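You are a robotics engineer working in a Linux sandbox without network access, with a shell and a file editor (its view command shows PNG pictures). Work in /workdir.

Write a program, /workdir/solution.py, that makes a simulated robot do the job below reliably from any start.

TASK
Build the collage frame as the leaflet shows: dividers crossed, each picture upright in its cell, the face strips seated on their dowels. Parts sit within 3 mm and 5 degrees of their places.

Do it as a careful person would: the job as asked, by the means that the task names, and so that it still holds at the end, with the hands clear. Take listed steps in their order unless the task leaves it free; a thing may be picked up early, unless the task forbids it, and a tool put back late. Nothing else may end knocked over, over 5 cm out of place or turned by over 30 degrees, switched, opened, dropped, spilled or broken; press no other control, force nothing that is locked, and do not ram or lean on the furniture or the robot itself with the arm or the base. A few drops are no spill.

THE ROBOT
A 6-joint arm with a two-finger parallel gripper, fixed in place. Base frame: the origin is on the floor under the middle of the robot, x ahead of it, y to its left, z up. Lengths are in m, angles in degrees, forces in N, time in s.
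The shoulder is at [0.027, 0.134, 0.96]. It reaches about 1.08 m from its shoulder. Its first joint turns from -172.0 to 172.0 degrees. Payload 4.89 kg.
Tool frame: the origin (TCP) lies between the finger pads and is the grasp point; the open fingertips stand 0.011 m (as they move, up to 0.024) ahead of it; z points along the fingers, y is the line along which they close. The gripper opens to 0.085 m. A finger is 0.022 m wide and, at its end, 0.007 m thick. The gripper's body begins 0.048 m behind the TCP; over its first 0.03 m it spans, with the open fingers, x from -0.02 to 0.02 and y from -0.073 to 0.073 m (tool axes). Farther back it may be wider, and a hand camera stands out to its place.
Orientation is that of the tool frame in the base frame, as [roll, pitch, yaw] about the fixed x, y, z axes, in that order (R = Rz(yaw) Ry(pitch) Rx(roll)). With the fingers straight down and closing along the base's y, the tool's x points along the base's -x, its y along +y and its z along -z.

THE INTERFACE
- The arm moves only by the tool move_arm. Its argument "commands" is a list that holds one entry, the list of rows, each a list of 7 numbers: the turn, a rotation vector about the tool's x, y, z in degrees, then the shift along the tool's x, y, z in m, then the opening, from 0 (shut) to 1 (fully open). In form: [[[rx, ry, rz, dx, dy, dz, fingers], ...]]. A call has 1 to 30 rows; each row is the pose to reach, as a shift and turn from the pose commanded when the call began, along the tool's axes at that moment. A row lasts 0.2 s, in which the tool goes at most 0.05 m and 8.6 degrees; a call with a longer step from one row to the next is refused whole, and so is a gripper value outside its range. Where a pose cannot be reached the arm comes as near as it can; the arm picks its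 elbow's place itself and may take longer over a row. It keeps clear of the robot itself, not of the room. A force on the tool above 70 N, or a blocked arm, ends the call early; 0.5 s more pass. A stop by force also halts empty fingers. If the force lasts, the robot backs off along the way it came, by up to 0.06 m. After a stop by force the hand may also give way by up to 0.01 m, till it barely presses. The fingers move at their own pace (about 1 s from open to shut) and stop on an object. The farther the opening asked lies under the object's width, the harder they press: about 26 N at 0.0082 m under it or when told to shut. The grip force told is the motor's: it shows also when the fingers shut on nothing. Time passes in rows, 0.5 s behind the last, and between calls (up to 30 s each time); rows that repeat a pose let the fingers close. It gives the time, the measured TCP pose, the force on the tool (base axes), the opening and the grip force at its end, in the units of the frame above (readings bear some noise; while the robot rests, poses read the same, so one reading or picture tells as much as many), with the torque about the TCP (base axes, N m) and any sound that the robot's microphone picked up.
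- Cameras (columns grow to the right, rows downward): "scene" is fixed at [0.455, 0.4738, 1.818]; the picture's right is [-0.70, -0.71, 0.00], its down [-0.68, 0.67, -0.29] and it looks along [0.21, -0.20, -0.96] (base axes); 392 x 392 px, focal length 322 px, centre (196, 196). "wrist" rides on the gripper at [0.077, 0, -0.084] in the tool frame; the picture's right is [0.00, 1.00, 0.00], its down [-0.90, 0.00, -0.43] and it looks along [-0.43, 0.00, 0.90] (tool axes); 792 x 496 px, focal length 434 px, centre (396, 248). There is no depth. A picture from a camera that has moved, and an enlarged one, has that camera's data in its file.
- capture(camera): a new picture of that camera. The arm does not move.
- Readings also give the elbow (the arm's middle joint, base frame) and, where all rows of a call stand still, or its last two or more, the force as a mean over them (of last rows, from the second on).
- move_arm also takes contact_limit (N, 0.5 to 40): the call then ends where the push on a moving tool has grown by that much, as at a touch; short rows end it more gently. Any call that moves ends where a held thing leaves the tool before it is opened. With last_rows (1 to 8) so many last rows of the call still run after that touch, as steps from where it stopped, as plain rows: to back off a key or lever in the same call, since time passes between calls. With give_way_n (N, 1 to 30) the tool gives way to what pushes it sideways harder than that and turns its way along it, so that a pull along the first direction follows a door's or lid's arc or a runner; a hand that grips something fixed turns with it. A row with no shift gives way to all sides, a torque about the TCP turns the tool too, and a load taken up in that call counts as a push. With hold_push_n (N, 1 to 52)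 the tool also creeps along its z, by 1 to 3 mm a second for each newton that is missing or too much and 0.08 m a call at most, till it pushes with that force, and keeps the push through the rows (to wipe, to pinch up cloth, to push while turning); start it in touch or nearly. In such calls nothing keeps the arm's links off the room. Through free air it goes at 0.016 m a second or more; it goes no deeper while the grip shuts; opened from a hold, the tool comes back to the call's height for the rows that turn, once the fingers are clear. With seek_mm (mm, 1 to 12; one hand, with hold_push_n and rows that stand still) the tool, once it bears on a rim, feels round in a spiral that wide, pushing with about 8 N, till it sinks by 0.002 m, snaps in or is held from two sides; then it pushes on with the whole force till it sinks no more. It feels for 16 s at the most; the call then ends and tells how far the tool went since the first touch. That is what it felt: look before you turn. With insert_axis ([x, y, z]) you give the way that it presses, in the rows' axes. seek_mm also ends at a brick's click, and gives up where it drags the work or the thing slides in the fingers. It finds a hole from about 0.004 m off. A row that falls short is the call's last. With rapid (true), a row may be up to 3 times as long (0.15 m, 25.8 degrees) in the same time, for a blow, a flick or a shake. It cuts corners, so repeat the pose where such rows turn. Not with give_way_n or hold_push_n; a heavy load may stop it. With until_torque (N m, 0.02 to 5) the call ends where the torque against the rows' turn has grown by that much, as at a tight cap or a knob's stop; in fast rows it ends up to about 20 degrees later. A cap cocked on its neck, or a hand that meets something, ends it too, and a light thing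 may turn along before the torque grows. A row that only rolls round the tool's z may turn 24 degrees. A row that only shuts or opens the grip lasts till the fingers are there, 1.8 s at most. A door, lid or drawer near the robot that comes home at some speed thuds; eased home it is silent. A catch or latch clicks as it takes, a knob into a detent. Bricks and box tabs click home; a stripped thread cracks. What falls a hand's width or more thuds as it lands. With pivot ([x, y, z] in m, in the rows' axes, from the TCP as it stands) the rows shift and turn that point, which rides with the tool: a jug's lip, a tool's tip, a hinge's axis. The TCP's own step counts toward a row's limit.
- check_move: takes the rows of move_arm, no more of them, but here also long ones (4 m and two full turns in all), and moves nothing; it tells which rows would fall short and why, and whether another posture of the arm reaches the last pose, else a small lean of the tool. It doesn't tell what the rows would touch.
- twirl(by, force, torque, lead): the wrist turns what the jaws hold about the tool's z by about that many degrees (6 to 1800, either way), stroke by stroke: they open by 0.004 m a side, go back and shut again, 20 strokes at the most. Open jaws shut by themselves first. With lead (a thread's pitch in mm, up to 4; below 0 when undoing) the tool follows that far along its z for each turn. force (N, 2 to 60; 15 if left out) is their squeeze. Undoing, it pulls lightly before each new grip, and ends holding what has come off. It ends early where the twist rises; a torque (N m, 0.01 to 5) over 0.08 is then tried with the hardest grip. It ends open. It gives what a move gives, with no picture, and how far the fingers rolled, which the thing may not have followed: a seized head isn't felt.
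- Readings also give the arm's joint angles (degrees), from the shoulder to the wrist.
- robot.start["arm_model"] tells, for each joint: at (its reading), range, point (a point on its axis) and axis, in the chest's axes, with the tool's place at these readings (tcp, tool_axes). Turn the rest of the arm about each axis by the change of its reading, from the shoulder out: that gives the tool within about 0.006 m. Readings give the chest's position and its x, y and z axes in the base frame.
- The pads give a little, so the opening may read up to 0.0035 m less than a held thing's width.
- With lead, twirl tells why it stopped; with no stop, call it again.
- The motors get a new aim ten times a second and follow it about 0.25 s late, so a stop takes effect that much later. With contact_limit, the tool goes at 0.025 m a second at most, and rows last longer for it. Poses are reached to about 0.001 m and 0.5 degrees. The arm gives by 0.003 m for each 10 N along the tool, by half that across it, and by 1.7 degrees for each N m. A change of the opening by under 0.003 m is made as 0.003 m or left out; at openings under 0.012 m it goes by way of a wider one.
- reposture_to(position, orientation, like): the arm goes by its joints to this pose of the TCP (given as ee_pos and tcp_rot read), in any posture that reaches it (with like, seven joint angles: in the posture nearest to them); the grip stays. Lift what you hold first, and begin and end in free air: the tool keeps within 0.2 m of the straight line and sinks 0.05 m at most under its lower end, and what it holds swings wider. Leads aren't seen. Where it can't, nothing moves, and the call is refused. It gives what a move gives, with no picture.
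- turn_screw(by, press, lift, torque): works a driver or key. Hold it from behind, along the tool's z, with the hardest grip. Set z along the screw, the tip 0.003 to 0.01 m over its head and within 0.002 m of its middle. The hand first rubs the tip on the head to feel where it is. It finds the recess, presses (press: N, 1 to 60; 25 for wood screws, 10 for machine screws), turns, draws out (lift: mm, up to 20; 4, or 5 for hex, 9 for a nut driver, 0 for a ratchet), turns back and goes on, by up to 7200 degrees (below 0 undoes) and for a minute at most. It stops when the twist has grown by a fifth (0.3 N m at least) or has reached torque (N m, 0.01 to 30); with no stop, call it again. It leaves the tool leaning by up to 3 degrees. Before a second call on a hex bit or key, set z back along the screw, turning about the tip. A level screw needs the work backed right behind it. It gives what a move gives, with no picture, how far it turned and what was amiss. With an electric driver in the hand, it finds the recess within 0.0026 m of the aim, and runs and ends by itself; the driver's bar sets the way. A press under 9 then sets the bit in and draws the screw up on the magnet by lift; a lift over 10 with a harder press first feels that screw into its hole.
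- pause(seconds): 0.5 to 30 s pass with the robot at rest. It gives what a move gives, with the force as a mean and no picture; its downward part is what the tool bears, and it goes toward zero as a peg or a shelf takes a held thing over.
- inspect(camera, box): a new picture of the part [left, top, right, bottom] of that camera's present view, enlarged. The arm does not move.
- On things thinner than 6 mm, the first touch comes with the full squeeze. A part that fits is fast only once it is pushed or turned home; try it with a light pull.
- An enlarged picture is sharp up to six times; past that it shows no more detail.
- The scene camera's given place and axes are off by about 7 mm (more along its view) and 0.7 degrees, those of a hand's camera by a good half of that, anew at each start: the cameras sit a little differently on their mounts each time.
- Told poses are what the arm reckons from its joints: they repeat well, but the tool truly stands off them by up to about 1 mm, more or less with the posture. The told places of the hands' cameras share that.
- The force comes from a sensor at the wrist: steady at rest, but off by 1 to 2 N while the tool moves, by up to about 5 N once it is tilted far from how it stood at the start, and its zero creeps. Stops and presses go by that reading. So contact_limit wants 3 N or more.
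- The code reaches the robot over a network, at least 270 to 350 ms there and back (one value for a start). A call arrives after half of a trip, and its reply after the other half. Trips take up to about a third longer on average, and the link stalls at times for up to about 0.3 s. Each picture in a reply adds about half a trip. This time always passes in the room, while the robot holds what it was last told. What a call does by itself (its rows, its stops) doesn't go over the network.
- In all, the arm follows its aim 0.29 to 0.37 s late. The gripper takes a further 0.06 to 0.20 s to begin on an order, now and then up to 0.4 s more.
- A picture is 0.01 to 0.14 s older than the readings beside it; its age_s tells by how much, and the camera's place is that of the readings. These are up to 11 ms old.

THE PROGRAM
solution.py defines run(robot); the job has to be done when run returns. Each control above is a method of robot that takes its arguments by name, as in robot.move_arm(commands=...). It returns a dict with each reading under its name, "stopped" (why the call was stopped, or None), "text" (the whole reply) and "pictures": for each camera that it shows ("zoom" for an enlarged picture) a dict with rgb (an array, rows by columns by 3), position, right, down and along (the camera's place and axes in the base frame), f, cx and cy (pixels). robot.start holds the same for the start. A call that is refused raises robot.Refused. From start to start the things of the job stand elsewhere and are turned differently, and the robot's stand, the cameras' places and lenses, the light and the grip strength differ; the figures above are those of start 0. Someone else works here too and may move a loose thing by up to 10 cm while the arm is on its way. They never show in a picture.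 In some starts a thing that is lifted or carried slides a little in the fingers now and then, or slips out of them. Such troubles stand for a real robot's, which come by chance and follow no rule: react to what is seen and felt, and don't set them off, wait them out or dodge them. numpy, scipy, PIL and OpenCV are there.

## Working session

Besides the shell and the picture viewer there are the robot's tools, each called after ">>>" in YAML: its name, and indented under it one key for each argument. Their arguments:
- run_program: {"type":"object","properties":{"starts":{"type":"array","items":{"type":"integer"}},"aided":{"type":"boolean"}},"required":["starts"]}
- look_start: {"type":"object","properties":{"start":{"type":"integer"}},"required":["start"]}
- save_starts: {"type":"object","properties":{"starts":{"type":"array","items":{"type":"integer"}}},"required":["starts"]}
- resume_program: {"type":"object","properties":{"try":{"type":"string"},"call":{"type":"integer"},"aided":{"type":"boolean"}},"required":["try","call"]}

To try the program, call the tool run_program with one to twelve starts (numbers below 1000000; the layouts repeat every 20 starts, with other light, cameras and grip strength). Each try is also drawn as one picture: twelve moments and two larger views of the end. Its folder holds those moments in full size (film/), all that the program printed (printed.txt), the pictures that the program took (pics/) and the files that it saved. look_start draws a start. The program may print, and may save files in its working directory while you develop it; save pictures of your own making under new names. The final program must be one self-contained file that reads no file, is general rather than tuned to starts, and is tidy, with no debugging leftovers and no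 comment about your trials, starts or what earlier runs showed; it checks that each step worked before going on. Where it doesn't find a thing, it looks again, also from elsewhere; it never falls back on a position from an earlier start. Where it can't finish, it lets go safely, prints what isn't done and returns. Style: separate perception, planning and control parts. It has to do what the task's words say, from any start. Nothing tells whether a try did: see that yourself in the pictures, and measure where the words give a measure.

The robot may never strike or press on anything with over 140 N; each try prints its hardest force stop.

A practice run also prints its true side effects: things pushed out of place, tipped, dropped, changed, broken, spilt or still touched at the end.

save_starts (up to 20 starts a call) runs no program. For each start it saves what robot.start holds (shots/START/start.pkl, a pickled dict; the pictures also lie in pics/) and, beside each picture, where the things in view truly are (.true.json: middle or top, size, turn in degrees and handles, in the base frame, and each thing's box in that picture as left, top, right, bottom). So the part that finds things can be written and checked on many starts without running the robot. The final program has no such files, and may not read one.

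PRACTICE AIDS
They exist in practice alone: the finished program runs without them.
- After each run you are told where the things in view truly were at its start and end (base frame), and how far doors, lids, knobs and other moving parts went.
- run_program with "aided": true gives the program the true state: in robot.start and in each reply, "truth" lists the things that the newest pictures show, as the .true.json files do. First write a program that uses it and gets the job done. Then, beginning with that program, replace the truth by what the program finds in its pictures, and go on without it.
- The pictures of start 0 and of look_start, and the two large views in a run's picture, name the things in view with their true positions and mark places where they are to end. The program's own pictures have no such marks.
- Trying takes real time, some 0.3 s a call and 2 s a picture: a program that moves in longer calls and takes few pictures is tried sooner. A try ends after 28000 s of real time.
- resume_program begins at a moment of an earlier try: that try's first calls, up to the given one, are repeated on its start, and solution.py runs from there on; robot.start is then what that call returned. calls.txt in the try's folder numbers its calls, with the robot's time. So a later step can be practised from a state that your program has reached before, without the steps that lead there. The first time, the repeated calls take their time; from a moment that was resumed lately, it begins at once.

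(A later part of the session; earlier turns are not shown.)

```bash
cd /workdir; ls -la . dev runs | head -100
```

```text
.:
total 44
drwxr-xr-x  8 agent agent 4096 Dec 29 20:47 .
drwxr-xr-x 22 root  root  4096 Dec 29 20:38 ..
drwxr-xr-x  2 agent agent 4096 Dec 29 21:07 dev
drwxr-xr-x  2 agent agent 4096 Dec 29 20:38 pics
drwxr-xr-x 18 agent agent 4096 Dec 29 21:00 runs
drwxr-xr-x 22 agent agent 4096 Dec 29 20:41 shots
-rw-r--r--  1 agent agent 7878 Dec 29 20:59 solution.py
drwxr-xr-x  3 agent agent 4096 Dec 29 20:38 start0
drwxr-xr-x  2 agent agent 4096 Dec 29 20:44 v

dev:
total 1232
drwxr-xr-x 2 agent agent    4096 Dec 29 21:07 .
drwxr-xr-x 8 agent agent    4096 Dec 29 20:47 ..
-rw-r--r-- 1 agent agent    2163 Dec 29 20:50 ba0.py
-rw-r--r-- 1 agent agent     384 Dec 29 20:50 cal0.npy
-rw-r--r-- 1 agent agent    7878 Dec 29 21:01 collect.py
-rw-r--r-- 1 agent agent 1151806 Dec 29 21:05 faces.pkl
-rw-r--r-- 1 agent agent     587 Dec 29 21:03 lib.py
-rw-r--r-- 1 agent agent    1400 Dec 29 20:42 mini.py
-rw-r--r-- 1 agent agent     558 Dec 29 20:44 mont.py
-rw-r--r-- 1 agent agent     370 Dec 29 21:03 p0_head.py
-rw-r--r-- 1 agent agent    2024 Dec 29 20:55 p1_pose.py
-rw-r--r-- 1 agent agent    7943 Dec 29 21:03 p2_shapes.py
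-rw-r--r-- 1 agent agent    3958 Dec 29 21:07 p2b_kit.py
-rw-r--r-- 1 agent agent    9357 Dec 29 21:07 p3a_view.py
-rw-r--r-- 1 agent agent    5587 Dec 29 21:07 p3b_fit.py
-rw-r--r-- 1 agent agent   11733 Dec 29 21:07 p3c_find.py
-rw-r--r-- 1 agent agent    3205 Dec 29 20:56 p4_kin.py
-rw-r--r-- 1 agent agent    1220 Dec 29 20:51 rect.py
-rw-r--r-- 1 agent agent    1765 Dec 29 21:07 t_find.py
-rw-r--r-- 1 agent agent    1305 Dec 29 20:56 tmp_arm.py

runs:
total 72
drwxr-xr-x 18 agent agent 4096 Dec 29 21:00 .
drwxr-xr-x  8 agent agent 4096 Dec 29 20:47 ..
drwxr-xr-x  3 agent agent 4096 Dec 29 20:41 002_start1
drwxr-xr-x  4 agent agent 4096 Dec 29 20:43 003_start0
drwxr-xr-x  4 agent agent 4096 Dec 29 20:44 004_start11
drwxr-xr-x  4 agent agent 4096 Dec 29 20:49 005_start0
drwxr-xr-x  4 agent agent 4096 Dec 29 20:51 006_start0
drwxr-xr-x  4 agent agent 4096 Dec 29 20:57 007_start1
drwxr-xr-x  4 agent agent 4096 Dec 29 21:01 008_start0
drwxr-xr-x  4 agent agent 4096 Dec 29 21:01 008_start1
drwxr-xr-x  4 agent agent 4096 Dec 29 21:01 008_start2
drwxr-xr-x  4 agent agent 4096 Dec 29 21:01 008_start3
drwxr-xr-x  4 agent agent 4096 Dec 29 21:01 008_start4
drwxr-xr-x  4 agent agent 4096 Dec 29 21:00 008_start5
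drwxr-xr-x  4 agent agent 4096 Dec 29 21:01 008_start6
drwxr-xr-x  4 agent agent 4096 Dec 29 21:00 008_start7
drwxr-xr-x  4 agent agent 4096 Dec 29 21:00 008_start8
drwxr-xr-x  4 agent agent 4096 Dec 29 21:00 008_start9
```

```bash
cd /workdir/dev; cat p0_head.py p1_pose.py p2_shapes.py p2b_kit.py
```

```text
"""Builds the collage frame: crossed dividers, nine picture blocks and four face strips."""

import itertools
from dataclasses import dataclass, field
from functools import cached_property

import cv2
import numpy as np
from scipy import ndimage
from scipy.optimize import least_squares
from scipy.spatial import ConvexHull
from scipy.spatial.transform import Rotation

# ======================================================================================
# Poses (4 x 4 matrices)
# ======================================================================================

X, Y, Z = np.eye(3)


def unit(v):
    return v / np.maximum(np.linalg.norm(v, axis=-1, keepdims=True), 1e-12)


def pose(rotation=None, position=(0.0, 0.0, 0.0)):
    result = np.eye(4)
    if rotation is not None:
        result[:3, :3] = rotation
    result[:3, 3] = position
    return result


def shift(x=0.0, y=0.0, z=0.0):
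    return pose(position=(x, y, z))


def turn(axis, degrees):
    return pose(Rotation.from_rotvec(np.asarray(axis, float) * np.radians(degrees)).as_matrix())


def inverse(p):
    return pose(p[:3, :3].T, -p[:3, :3].T @ p[:3, 3])


def apply(p, points):
    return np.asarray(points, float) @ p[:3, :3].T + p[:3, 3]


def from_twist(twist):
    """The pose for [shift, rotation vector in radians]."""
    return pose(Rotation.from_rotvec(twist[3:]).as_matrix(), twist[:3])


def to_twist(p):
    return np.r_[p[:3, 3], Rotation.from_matrix(p[:3, :3]).as_rotvec()]


def gap(a, b):
    """Distance (m) and angle (degrees) between two poses."""
    twist = to_twist(inverse(a) @ b)
    return np.linalg.norm(twist[:3]), np.degrees(np.linalg.norm(twist[3:]))


def blend(a, b, share):
    return a @ from_twist(to_twist(inverse(a) @ b) * share)


def raised(p, height):
    return shift(z=height) @ p


def heading_of(direction):
    return np.degrees(np.arctan2(direction[1], direction[0]))


def lean_of(direction):
    """Degrees between a unit vector and straight up."""
    return np.degrees(np.arccos(np.clip(direction[2], -1.0, 1.0)))


# Fingers down and closing along y; the hand camera is then on the -x side and looks along +x.
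DOWN = np.diag([-1.0, 1.0, -1.0, 1.0])


def hand_turn(heading=0.0, pitch=0.0, roll=0.0):
    """Orientation of the tool; a positive pitch swings the fingers along the heading."""
    return turn(Z, heading) @ turn(Y, -pitch) @ turn(X, roll) @ DOWN


# ======================================================================================
# Shapes: the kit, the bench fixture and the hand, as unions of convex solids
# ======================================================================================

MM = 1e-3


class Solid:
    """A convex body, given by its corners."""

    def __init__(self, corners, planes=None):
        self.corners = np.asarray(corners, float)
        if planes is None:
            planes = ConvexHull(self.corners).equations
            planes = planes[np.unique(np.round(planes, 5) + 0.0, axis=0, return_index=True)[1]]
        self.planes = planes

    def moved(self, p):
        normals = self.planes[:, :3] @ p[:3, :3].T
        return Solid(apply(p, self.corners), np.column_stack([normals, self.planes[:, 3] - normals @ p[:3, 3]]))

    def edges(self):
        """Each edge as its two ends and the normals of its two faces."""
        on = np.abs(self.corners @ self.planes[:, :3].T + self.planes[:, 3]) < 1e-6
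        for i, j in itertools.combinations(range(len(self.corners)), 2):
            faces = np.flatnonzero(on[i] & on[j])
            if len(faces) == 2:
                yield self.corners[i], self.corners[j], self.planes[faces[0], :3], self.planes[faces[1], :3]

    def span(self, origins, rays, margin=0.0):
        """Where each line origin + t * ray enters and leaves; it misses if that is not in order."""
        rate = rays @ self.planes[:, :3].T
        rate = np.where(np.abs(rate) < 1e-9, 1e-9, rate)
        t = (margin - origins @ self.planes[:, :3].T - self.planes[:, 3]) / rate
        return np.where(rate < 0, t, -np.inf).max(-1), np.where(rate > 0, t, np.inf).min(-1)


def hidden(eye, points, solids, margin=0.0, until=0.998):
    """Which points have one of the solids between them and the eye."""
    result = np.zeros(len(points), bool)
    for solid in solids:
        enter, leave = solid.span(eye, points - eye, margin)
        result |= (enter < leave) & (enter < until) & (leave > 0)
    return result


def box(x, y, z):
    """A box from its ranges in mm."""
    return Solid(np.array(list(itertools.product(x, y, z))) * MM)


def both(value):
    return (-value, value)


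class Shape:
    """Solids, with points along their edges (each with its direction and its two face normals)."""

    def __init__(self, solids, edges=None, spacing=3 * MM):
        self.solids = solids
        self.corners = np.vstack([solid.corners for solid in solids])
        rows = []
        for a, b, first, second in edges or [edge for solid in solids for edge in solid.edges()]:
            length = np.linalg.norm(b - a)
            count = max(int(length / spacing), 3 if length > 3.5 * MM else 1)
            rows += [[a + (b - a) * (k + 1) / (count + 1), unit(b - a), first, second] for k in range(count)]
        self.points, self.tangents, self.first, self.second = np.swapaxes(rows, 0, 1)

    def at(self, p):
        return [solid.moved(p) for solid in self.solids]


@dataclass(eq=False)
class Kind:
    """A sort of part. Its x runs along its length and its z is up in the finished frame."""

    family: str
    name: str
    size: np.ndarray
    shape: Shape
    marks: np.ndarray = None    # x of the notches or dowels


def divider_kind(name, length, notch, notch_side):
    """Two notches of half its height open to the top (+1) or to the bottom (-1)."""
    stops = [-length / 2, -notch - 2.4, -notch + 2.4, notch - 2.4, notch + 2.4, length / 2]
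    solids = [box(both(length / 2), both(2), (0, -7 * notch_side))]
    solids += [box(stops[k:k + 2], both(2), (0, 7 * notch_side)) for k in (0, 2, 4)]
    kind = Kind("divider", name, np.array([length, 4, 14]) * MM, Shape(solids), np.array(both(notch)) * MM)
    kind.notch_side = notch_side
    return kind


# A face strip's section in mm; +y is its thin inner lip, and its dowels hang from z = -9.
STRIP_BODY = [(-15, -9), (9, -9), (9, 6), (6.5, 8), (3.5, 9), (-11.5, 9), (-14.2, 8.2), (-15, 7)]
STRIP_LIP = [(9, -1), (15, -1), (15, 2), (9, 6)]
BEAD, DOWEL_Y, DOWEL_LENGTH = (7.8, 7.2), -3.0, 9.0


def strip_kind(name, length, dowel):
    solids = [Solid([np.array([end * (length / 2 - 15 - y), y, z]) * MM for y, z in section for end in both(1)])
              for section in (STRIP_BODY, STRIP_LIP)]
    edges = [edge for solid in solids for edge in solid.edges()]
    solids += [box((x - 2.7, x + 2.7), (DOWEL_Y - 2.7, DOWEL_Y + 2.7), (-9 - DOWEL_LENGTH, -9)) for x in both(dowel)]
    return Kind("strip", name, np.array([length, 30, 18]) * MM, Shape(solids, edges), np.array(both(dowel)) * MM)


SLOT_X, SLOT_Y = 24.6, 30.6
LONG_DIVIDER = divider_kind("long divider", 189, SLOT_Y, +1)
SHORT_DIVIDER = divider_kind("short divider", 153, SLOT_X, -1)
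LONG_STRIP = strip_kind("long face strip", 240, 70)
SHORT_STRIP = strip_kind("short face strip", 204, 52)
BLOCK = Kind("block", "picture", np.array([56, 44, 18]) * MM, Shape([box(both(28), both(22), both(9))]))

# The case's own axes: the origin is level with its rim, x follows its red arrow, y is to the left.
FLOOR, MAT, TABLE, RAIL_TOP = -14 * MM, -20 * MM, -29 * MM, -9 * MM
HOLES = np.array([(x, y, 0) for a, b in ((90, 70), (52, 108)) for x in both(a) for y in both(b)]) * MM
ARROW = np.array([0.048, 0.0, FLOOR])


def case_shape():
    """The rim's top is outlined: its border, the opening with its slots, and the dowel holes."""
    def slotted(half, across, slot):
        steps = [(-half, 0)] + [p for s in both(slot) for p in ((s - 2.5, 0), (s - 2.5, 5), (s + 2.5, 5), (s + 2.5, 0))]
        return np.array([(across + depth, along) for along, depth in steps])

    ends, sides = slotted(90, 72, SLOT_Y), slotted(72, 90, SLOT_X) @ [[0, 1], [-1, 0]]
    circle = 3.2 * np.array([(np.cos(a), np.sin(a)) for a in np.arange(12) * np.pi / 6]) * 1.035
    loops = [np.array([(102, 120), (102, -120), (-102, -120), (-102, 120)]), np.vstack([ends, sides, -ends, -sides])]
    edges = []
    for loop in loops + [hole[:2] / MM + circle for hole in HOLES]:
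        corners = np.column_stack([loop, np.zeros(len(loop))]) * MM
        edges += [(a, b, Z, np.cross(Z, unit(b - a))) for a, b in zip(corners, np.roll(corners, -1, 0))]
    solids = [box(both(102), both(120), (-20, -14))]
    solids += [box((s * 72, s * 102), both(120), (-14, 0)) for s in both(1)]
    solids += [box(both(72), (s * 90, s * 120), (-14, 0)) for s in both(1)]
    return Shape(solids, edges, spacing=5 * MM)


CASE = case_shape()

FULL_OPENING = 0.085
FINGER_THICKNESS = 0.007


def fingertip(width):
    """How far the fingertips stand ahead of the TCP; they swing forward as they close."""
    return np.sqrt(0.05715 ** 2 - (width / 2 - 0.0055) ** 2) - 0.03256


def finger_solids(width):
    """Pads, their backing and the links of both fingers, in the tool's axes."""
    h, t = width / 2 / MM, fingertip(width) / MM
    knuckle_y, knuckle_z = np.interp(h, [0, 15, 42.5], [56, 60, 63]), np.interp(h, [0, 15, 42.5], [-66, -73, -87])
    outlines = [(11, [(h, t), (h + 7, t), (h + 7, t - 38), (h, t - 38)]),
                (7, [(h + 7, t - 6), (h + 11.5, t - 6), (h + 13.5, t - 12), (h + 13.5, t - 42), (h + 7, t - 42)]),
                (13.5, [(h, t - 38), (h + 13, t - 38), (h + 32, t - 47), (knuckle_y + 6, knuckle_z + 3),
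                        (knuckle_y + 3, knuckle_z - 6), (h, t - 55)]),
                (19.5, [(h, t - 48), (h + 13, t - 52), (20, -80), (6, -80)])]
    return [Solid([np.array([x, side * y, z]) * MM for y, z in outline for x in both(depth)])
            for depth, outline in outlines for side in both(1)]


PALM = [Solid([np.array([x, side * y, z]) * MM for y, z in ((20, -50), (43, -82), (38, -105))
               for side in both(1) for x in both(15)]),
        Solid([np.array([40 * np.cos(a), 40 * np.sin(a), z]) * MM
               for a in np.arange(12) * np.pi / 6 for z in (-104, -190)]),
        box((61, 95), both(18), (-120, -85)),
        box((-66, -30), both(19), (-124, -84))]


@dataclass(frozen=True)
class Picture:
    """A picture block: the hue of its ground and sides, and the skyline that parts ground from sky."""

    name: str
    hue: float
    skyline: tuple


MOUNTAINS = ((-26, -3), (-14, 14), (0, -1), (9, 7), (26, -6))
HILLS = ((-26, -9), (-14, -9.5), (10, -6), (26, -8.5))
SEA = ((-26, -5.5), (26, -5.5))

# The leaflet's last panel, row by row from the arrow's side and from left to right.
LEAFLET = [[Picture("blue", 222, MOUNTAINS), Picture("orange", 21, HILLS), Picture("green", 122, HILLS)],
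           [Picture("yellow", 48, HILLS), Picture("red", 2, SEA), Picture("teal", 185, SEA)],
           [Picture("purple", 261, MOUNTAINS), Picture("brown", 23, MOUNTAINS), Picture("pink", 335, HILLS)]]
PICTURES = [picture for row in LEAFLET for picture in row]
BARS = [LONG_STRIP, SHORT_STRIP, LONG_DIVIDER, SHORT_DIVIDER] * 2


@dataclass(eq=False)
class Part:
    kind: Kind
    pose: np.ndarray
    picture: Picture = None

    @property
    def name(self):
        return f"{self.picture.name} picture" if self.picture else self.kind.name

    @property
    def solids(self):
        return self.kind.shape.at(self.pose)


@dataclass(eq=False)
class Place:
    """Where a part belongs, in the case's axes."""

    step: int
    kind: Kind
    seat: np.ndarray
    picture: Picture = None
    filled: bool = False

    @property
    def name(self):
        return Part(self.kind, self.seat, self.picture).name

    def takes(self, part):
        return part.kind is self.kind and part.picture is self.picture


def leaflet_places():
    """All places, in the order of the leaflet's steps."""
    places = [Place(2, LONG_DIVIDER, shift(x * MM, 0, FLOOR + 7 * MM) @ turn(Z, -90)) for x in (SLOT_X, -SLOT_X)]
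    places += [Place(3, SHORT_DIVIDER, shift(0, y * MM, FLOOR + 7 * MM)) for y in both(SLOT_Y)]
    pitch_x, pitch_y = (SLOT_X + 2 + 72) / 2 * MM, (SLOT_Y + 2 + 90) / 2 * MM
    for r, row in enumerate(LEAFLET):
        places += [Place(4 + r, BLOCK, shift((1 - r) * pitch_x, (1 - c) * pitch_y, FLOOR + 9 * MM) @ turn(Z, -90), picture)
                   for c, picture in enumerate(row)]
    for kind, reach, heading in ((LONG_STRIP, 87, 90), (LONG_STRIP, 87, -90), (SHORT_STRIP, 105, 0), (SHORT_STRIP, 105, 180)):
        places.append(Place(7, kind, turn(Z, heading) @ shift(0, -reach * MM, 9 * MM)))
    return places


RAIL_X, RAIL_Y = 35, (160, 420)


def fixture_solids():
    """The mat with its rails, holders and corner stops, and the board beside it, in the case's axes."""
    solids = [box((-200, 130), both(430), (-29, -20)), box((-135, 130), (490, 680), (-29, -17))]
    solids += [box((x - 6, x + 6), RAIL_Y, (-20, -9)) for x in both(RAIL_X)]
    holders = [(x, y) for x in (-140, -180) for y in both(62)] + [(x, y) for x in (-150, -185) for y in (218, 342)]
    solids += [box((x + s * 3, x + s * 10), (y - 6, y + 6), (-20, -14)) for x, y in holders for s in both(1)]
    for a, b in itertools.product(both(1), both(1)):
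        solids += [box((a * 103, a * 110), (b * 95, b * 128), (-20, -14)),
                   box((a * 78, a * 110), (b * 121, b * 128), (-20, -14))]
    return solids


FIXTURE = fixture_solids()
BENCH_X, BENCH_Y = (-0.27, 0.25), (-0.60, 0.66)


@dataclass
class Bench:
    """What the robot believes to be on the table."""

    case: np.ndarray
    places: list = field(default_factory=leaflet_places)
    loose: list = field(default_factory=list)

    def target(self, place):
        return self.case @ place.seat

    def built(self):
        return [Part(place.kind, self.target(place), place.picture) for place in self.places if place.filled]

    def parts(self, without=None):
        return [part for part in self.loose if part is not without] + self.built()

    def solids(self, without=None):
        """Everything that stands high enough to hide a part."""
        return CASE.at(self.case) + [solid for part in self.parts(without) for solid in part.solids]
```

```bash
cd /workdir/dev; cat p3a_view.py p3b_fit.py
```

```text
# ======================================================================================
# Perception: pictures and the hand camera's calibration
# ======================================================================================

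def told_camera(picture):
    axes = np.column_stack([picture["right"], picture["down"], picture["along"]])
    return pose(Rotation.from_matrix(axes).as_matrix(), picture["position"])


def told_tool(reading):
    return pose(Rotation.from_euler("xyz", reading["tcp_rot"], degrees=True).as_matrix(), reading["ee_pos"])


class Optics:
    """What is known of the hand camera: its seat on the tool and its colour cast."""

    def __init__(self, start):
        self.told_mount = inverse(told_tool(start)) @ told_camera(start["pictures"]["wrist"])
        self.error = np.eye(4)
        self.gains = np.ones(3)
        self.level = 0.0

    @property
    def mount(self):
        return self.told_mount @ self.error


def sample(image, pixels):
    """Bilinear look-up at an array of (column, row) pairs."""
    flat = np.clip(pixels, -1e4, 1e4).reshape(-1, 2).astype(np.float32)
    grid = np.resize(flat, (len(flat) // 512 + 1, 512, 2))
    values = cv2.remap(image, grid[..., 0], grid[..., 1], cv2.INTER_LINEAR, borderMode=cv2.BORDER_REPLICATE)
    return values.reshape(-1, *image.shape[2:])[:len(flat)].reshape(*pixels.shape[:-1], *image.shape[2:])


def ramp(values, low, high):
    return np.clip((values - low) / (high - low), 0.0, 1.0)


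def closed(image, size):
    """The image with dark things narrower than size filled in by their surroundings."""
    kernel = cv2.getStructuringElement(cv2.MORPH_RECT, (int(size) | 1, int(size) | 1))
    return cv2.morphologyEx(image, cv2.MORPH_CLOSE, kernel)


class View:
    """One picture of the hand camera."""

    def __init__(self, picture, optics, width):
        self.optics, self.width, self.rgb = optics, width, picture["rgb"]
        self.focal, self.centre = picture["f"], np.array([picture["cx"], picture["cy"]]) - 0.5
        self.tool = told_camera(picture) @ inverse(optics.told_mount)

    @property
    def camera(self):
        return self.tool @ self.optics.mount

    @property
    def eye(self):
        return self.camera[:3, 3]

    def project(self, points):
        local = apply(inverse(self.camera), points)
        return self.centre + self.focal * local[..., :2] / np.maximum(local[..., 2:], 0.01)

    def onto_level(self, pixels, height):
        """Where the rays through these pixels meet a level plane."""
        local = (np.asarray(pixels, float) - self.centre) / self.focal
        rays = np.concatenate([local, np.ones_like(local[..., :1])], -1) @ self.camera[:3, :3].T
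        return self.eye + rays * (height - self.eye[2]) / np.minimum(rays[..., 2:], -0.05)

    def scale(self, point):
        """Pixels to the metre at this point."""
        return self.focal / max(apply(inverse(self.camera), point)[2], 0.05)

    def silhouette(self, solids, grow=0):
        mask = np.zeros(self.rgb.shape[:2], np.uint8)
        for solid in solids:
            corners = np.round(np.clip(self.project(solid.corners), -1e4, 1e4) * 8).astype(np.int32)
            cv2.fillConvexPoly(mask, cv2.convexHull(corners), 1, shift=3)
        return cv2.dilate(mask, np.ones((2 * grow + 1, 2 * grow + 1), np.uint8)) if grow else mask

    @cached_property
    def clear(self):
        """1 where the room is seen, 0 on the fingers and the picture's border."""
        fingers = [solid.moved(self.tool) for solid in finger_solids(self.width)]
        mask = 1 - self.silhouette(fingers, grow=7)
        mask[:3], mask[-3:], mask[:, :3], mask[:, -3:] = 0, 0, 0, 0
        return mask.astype(np.float32)

    def shows(self, points):
        return sample(self.clear, self.project(points)) > 0.99

    @cached_property
    def colour(self):
        return cv2.GaussianBlur(self.rgb.astype(np.float32), (0, 0), 0.7) * self.optics.gains.astype(np.float32)

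    @cached_property
    def brightness(self):
        """The green channel, lifted so that the green table counts as light as the mat."""
        red, green, blue = np.moveaxis(self.colour, -1, 0)
        return green + 1.8 * np.clip(green - red, 0, None) + 0.5 * np.clip(red - green - 10, 0, None)

    @cached_property
    def darkness(self):
        """1 on the dark dividers and strips, 0 on what they lie on."""
        size = 0.06 * self.focal / max(self.eye[2] - self.optics.level, 0.08)
        ground = cv2.blur(closed(cv2.medianBlur(self.brightness, 5), size), (15, 15))
        spread = self.colour.max(-1) - self.colour.min(-1)
        return ramp(self.brightness / np.minimum(ground, 215), 0.74, 0.54) * ramp(spread, 60, 35)

    @cached_property
    def gold(self):
        """How much a pixel looks like a strip's gilt bead or like bare wood."""
        red, green, blue = np.moveaxis(self.colour, -1, 0)
        return ramp((np.minimum(red, 1.5 * green) - blue) / (red + 25), 0.15, 0.4)

    @cached_property
    def vivid(self):
        """1 on the picture blocks' colours, 0 on greys and on the green of the table."""
        hue, saturation, value = np.moveaxis(cv2.cvtColor(self.colour / 255, cv2.COLOR_RGB2HSV), -1, 0)
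        table = ramp(np.abs(hue - 152), 24, 16) * ramp(saturation, 0.62, 0.5)
        return ramp(saturation, 0.16, 0.3) * ramp(value, 0.1, 0.18) * (1 - table)

    def dark_spots(self, radius):
        """Middles of the round dark spots of about this radius (pixels)."""
        grey = cv2.GaussianBlur(self.rgb[..., 1].astype(np.float32), (0, 0), 0.7)
        ratio = grey / np.maximum(closed(grey, 3.5 * radius + 3), 1)
        count, labels, stats, _ = cv2.connectedComponentsWithStats((ratio < 0.68).astype(np.uint8))
        spots = []
        for k in range(1, count):
            left, top, wide, high, area = stats[k]
            disc = np.pi * radius ** 2
            if not (0.3 * disc < area < 2.6 * disc and area > 0.62 * wide * high and 0.45 < wide / high < 2.2):
                continue
            window = np.s_[max(top - 2, 0):top + high + 2, max(left - 2, 0):left + wide + 2]
            weight = ramp(ratio[window], 0.85, 0.6) * ndimage.binary_dilation(labels[window] == k, iterations=2)
            row, column = ndimage.center_of_mass(weight)
            if self.clear[window].all():
                spots.append((window[1].start + column, window[0].start + row))
        return np.reshape(spots, (-1, 2))


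def find_case(view, level):
    """The case's rough pose from its pattern of holes and its red arrow, or None."""
    spots = view.dark_spots(3.2 * MM * view.scale(view.onto_level(view.centre, level)))
    places = view.onto_level(spots, level)[:, :2] @ [1, 1j]
    pattern = HOLES[:, :2] @ [1, 1j]
    best, most = None, 5.5
    for (a, b), (i, j) in itertools.product(itertools.permutations(places, 2), ((0, 1), (2, 3), (4, 5), (6, 7))):
        twist = (b - a) / (pattern[j] - pattern[i])
        if abs(abs(twist) - 1) > 0.1:
            continue
        middle = a - twist * pattern[i]
        misses = np.abs((middle + twist * pattern)[:, None] - places).min(1)
        votes = np.sum(np.clip(1.2 - misses / 0.015, 0, 1))
        if votes > most:
            position = view.eye + (np.array([middle.real, middle.imag, level]) - view.eye) / abs(twist)
            case = shift(*position) @ turn(Z, np.degrees(np.angle(twist)))
            around = ARROW + np.array([(x, y, 0) for x in range(-8, 9, 2) for y in range(-8, 9, 2)]) * MM
            red, green, _ = sample(view.rgb, view.project(apply(case, around))).astype(float).T
            if np.mean(red > 1.5 * green) > 0.12:
                best, most = case, votes
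    return best


def calibrate(optics, views, case):
    """Adjusts the camera's seat and the case's pose together, on the holes seen from several sides.

    Returns the case's pose, or None if the views do not agree."""
    spots = [view.dark_spots(3.2 * MM * view.scale(case[:3, 3])) for view in views]
    spread = np.array([8 * MM] * 3 + [0.02] * 3 + [0.03] * 3 + [0.002, 0.002, 0.1])

    def seen_at(x):
        optics.error = from_twist(x[:6] * spread[:6])
        return [view.project(apply(case @ from_twist(x[6:] * spread[6:]), HOLES)) for view in views]

    def misfit(x, pairs):
        pixels = seen_at(x)
        return np.r_[np.ravel([pixels[v][h] - spot for v, h, spot in pairs]) / 0.4, x]

    x = np.zeros(12)
    for reach in (26, 10, 3):
        pairs = [(v, h, found[np.linalg.norm(found - pixel, axis=1).argmin()])
                 for v, (found, pixels) in enumerate(zip(spots, seen_at(x))) for h, pixel in enumerate(pixels)
                 if len(found) and np.linalg.norm(found - pixel, axis=1).min() < reach]
        if len(pairs) < 4 * len(views):
            return None
        x = least_squares(misfit, x, args=(pairs,), loss="soft_l1").x
    if np.median(np.abs(misfit(x, pairs)[:-12])) > 2.0:
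        return None
    case = case @ from_twist(x[6:] * spread[6:])
    patch = apply(case, [(a * MM, b * MM, FLOOR) for a in range(-60, 31, 10) for b in range(-80, 81, 10)])
    white = np.vstack([sample(view.rgb, view.project(patch))[view.shows(patch)] for view in views]).astype(float)
    white = white[white.max(1) <= max(np.percentile(white.max(1), 25), 235)]
    optics.gains, optics.level = np.median(white[:, 1:2] / white, 0), case[2, 3] + MAT
    return case


# ======================================================================================
# Perception: fitting a shape's edges to pictures
# ======================================================================================

def leeway(x, y, z, roll, pitch, yaw):
    """How far a pose may be off, along and about its own axes (mm and degrees)."""
    return np.r_[np.array([x, y, z]) * MM, np.radians([roll, pitch, yaw])]


@dataclass
class Trace:
    """The points of a shape's edges that one view should show."""

    local: np.ndarray
    pixels: np.ndarray
    normals: np.ndarray


def trace(view, shape, p, style, others=()):
    """Style 'dark' takes the silhouette, 'colour' every edge in sight and 'light' the top's outline."""
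    eye = apply(inverse(p), view.eye)
    toward = unit(eye - shape.points)
    first, second = np.sum(shape.first * toward, 1), np.sum(shape.second * toward, 1)
    border = first * second < 0
    chosen = {"dark": border, "colour": border | (np.minimum(first, second) > 0.25), "light": first > 0}[style]
    chosen = np.flatnonzero(chosen & view.shows(apply(p, shape.points)))
    local = shape.points[chosen]
    across = unit(np.cross(shape.tangents[chosen], toward[chosen]))
    outward = shape.second[chosen] + (0 if style == "light" else shape.first[chosen])
    across *= np.where(np.sum(across * outward, 1) < 0, -1, 1)[:, None]
    if style == "dark":
        keep = ~hidden(eye, local + 0.8 * MM * across, shape.solids, until=np.inf)
    else:
        keep = ~hidden(eye, local, shape.solids, margin=-0.1 * MM)
    keep &= ~hidden(view.eye, apply(p, local), others, margin=0.4 * MM, until=0.985)
    normals = unit((across[keep] @ p[:3, :3].T @ view.camera[:3, :3])[:, :2])
    return Trace(local[keep], view.project(apply(p, local[keep])), normals)


def edge_strength(view, style, pixels, normals, reach):
    """How strong an edge of this style is at each pixel step from -reach to reach along the normals."""
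    steps = np.arange(-reach - 1, reach + 2)[:, None, None]
    sideways = np.array([-1.3, 0.0, 1.3])[:, None] * (normals @ [[0, 1], [-1, 0]])[..., None, None, :]
    places = pixels[..., None, None, :] + steps * normals[..., None, None, :] + sideways
    if style == "colour":
        colour = sample(view.colour, places).mean(-2)
        return np.linalg.norm(colour[..., 2:, :] - colour[..., :-2, :], axis=-1) / 110
    values = sample(view.brightness, places).mean(-1)
    rise = (values[..., 2:] - values[..., :-2]) / (values.max(-1, keepdims=True) + 20)
    if style == "light":
        return -6 * rise
    return 4 * rise * (0.3 + 0.7 * sample(view.darkness, places - 2 * normals[..., None, None, :]).mean(-1)[..., 1:-1])


def find_edges(view, style, line, reach):
    """For each traced point, the offset (pixels) of the best edge nearby and how much to trust it."""
    strength = edge_strength(view, style, line.pixels, line.normals, reach + 1)
    before, middle, after = strength[:, :-2], strength[:, 1:-1], strength[:, 2:]
    steps = np.arange(-reach, reach + 1)
    peaks = np.minimum(middle, 1.0) * ((middle >= before) & (middle > after)) * np.exp(-0.6 * (steps / reach) ** 2)
    pick = np.arange(len(peaks)), peaks.argmax(1)
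    curve = np.minimum(before[pick] - 2 * middle[pick] + after[pick], -1e-6)
    offsets = steps[pick[1]] + np.clip(0.5 * (before[pick] - after[pick]) / curve, -0.5, 0.5)
    return offsets, ramp(middle[pick], 0.08, 0.35) * (peaks[pick] > 0)


@dataclass
class Fit:
    pose: np.ndarray
    matched: float      # points of its edges that lie on an edge of the picture
    expected: float     # points of its edges that should be seen

    @property
    def quality(self):
        return self.matched / max(self.expected, 12)

    @property
    def support(self):
        return 2 * self.matched - self.expected


def fit_shape(views, shape, style, guess, slack, reaches=(5, 2.5, 1.2, 0.6), others=(), start=None):
    """Moves a shape from the guess till its edges lie on those of the views. The reaches are in mm."""
    p = guess if start is None else start
    for reach in reaches:
        rows, targets, trust, radii = [np.zeros((0, 6))], [[]], [[]], [[]]
        for view in views:
            line = trace(view, shape, p, style, others)
            if not len(line.local):
                continue
            radius = int(np.clip(np.ceil(reach * MM * view.scale(p[:3, 3])), 2, 40))
            offsets, weights = find_edges(view, style, line, radius)
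            to_camera = inverse(view.camera) @ p
            seen = apply(to_camera, line.local)
            slope = np.column_stack([line.normals, -np.sum(line.normals * seen[:, :2], 1) / seen[:, 2]])
            slope = (slope * view.focal / seen[:, 2:]) @ to_camera[:3, :3]
            rows.append(np.hstack([slope, np.cross(line.local, slope)]))
            targets.append(offsets)
            trust.append(weights)
            radii.append(np.full(len(offsets), radius))
        rows, targets, trust, radii = np.vstack(rows), *map(np.concatenate, (targets, trust, radii))
        step, drift = np.zeros(6), to_twist(inverse(guess) @ p)
        for tightness in (0.8, 0.5, 0.3, 0.2, 0.2):
            weights = 0.25 * trust / (1 + ((targets - rows @ step) / np.maximum(tightness * radii, 0.5)) ** 2) ** 2
            step = np.linalg.solve((rows.T * weights) @ rows + np.diag(slack ** -2),
                                   (rows.T * weights) @ targets - drift / slack ** 2)
        p = p @ from_twist(step)
    return Fit(p, float(np.sum(trust * ramp(np.abs(targets - rows @ step), 1.8, 0.7))), len(targets))
```

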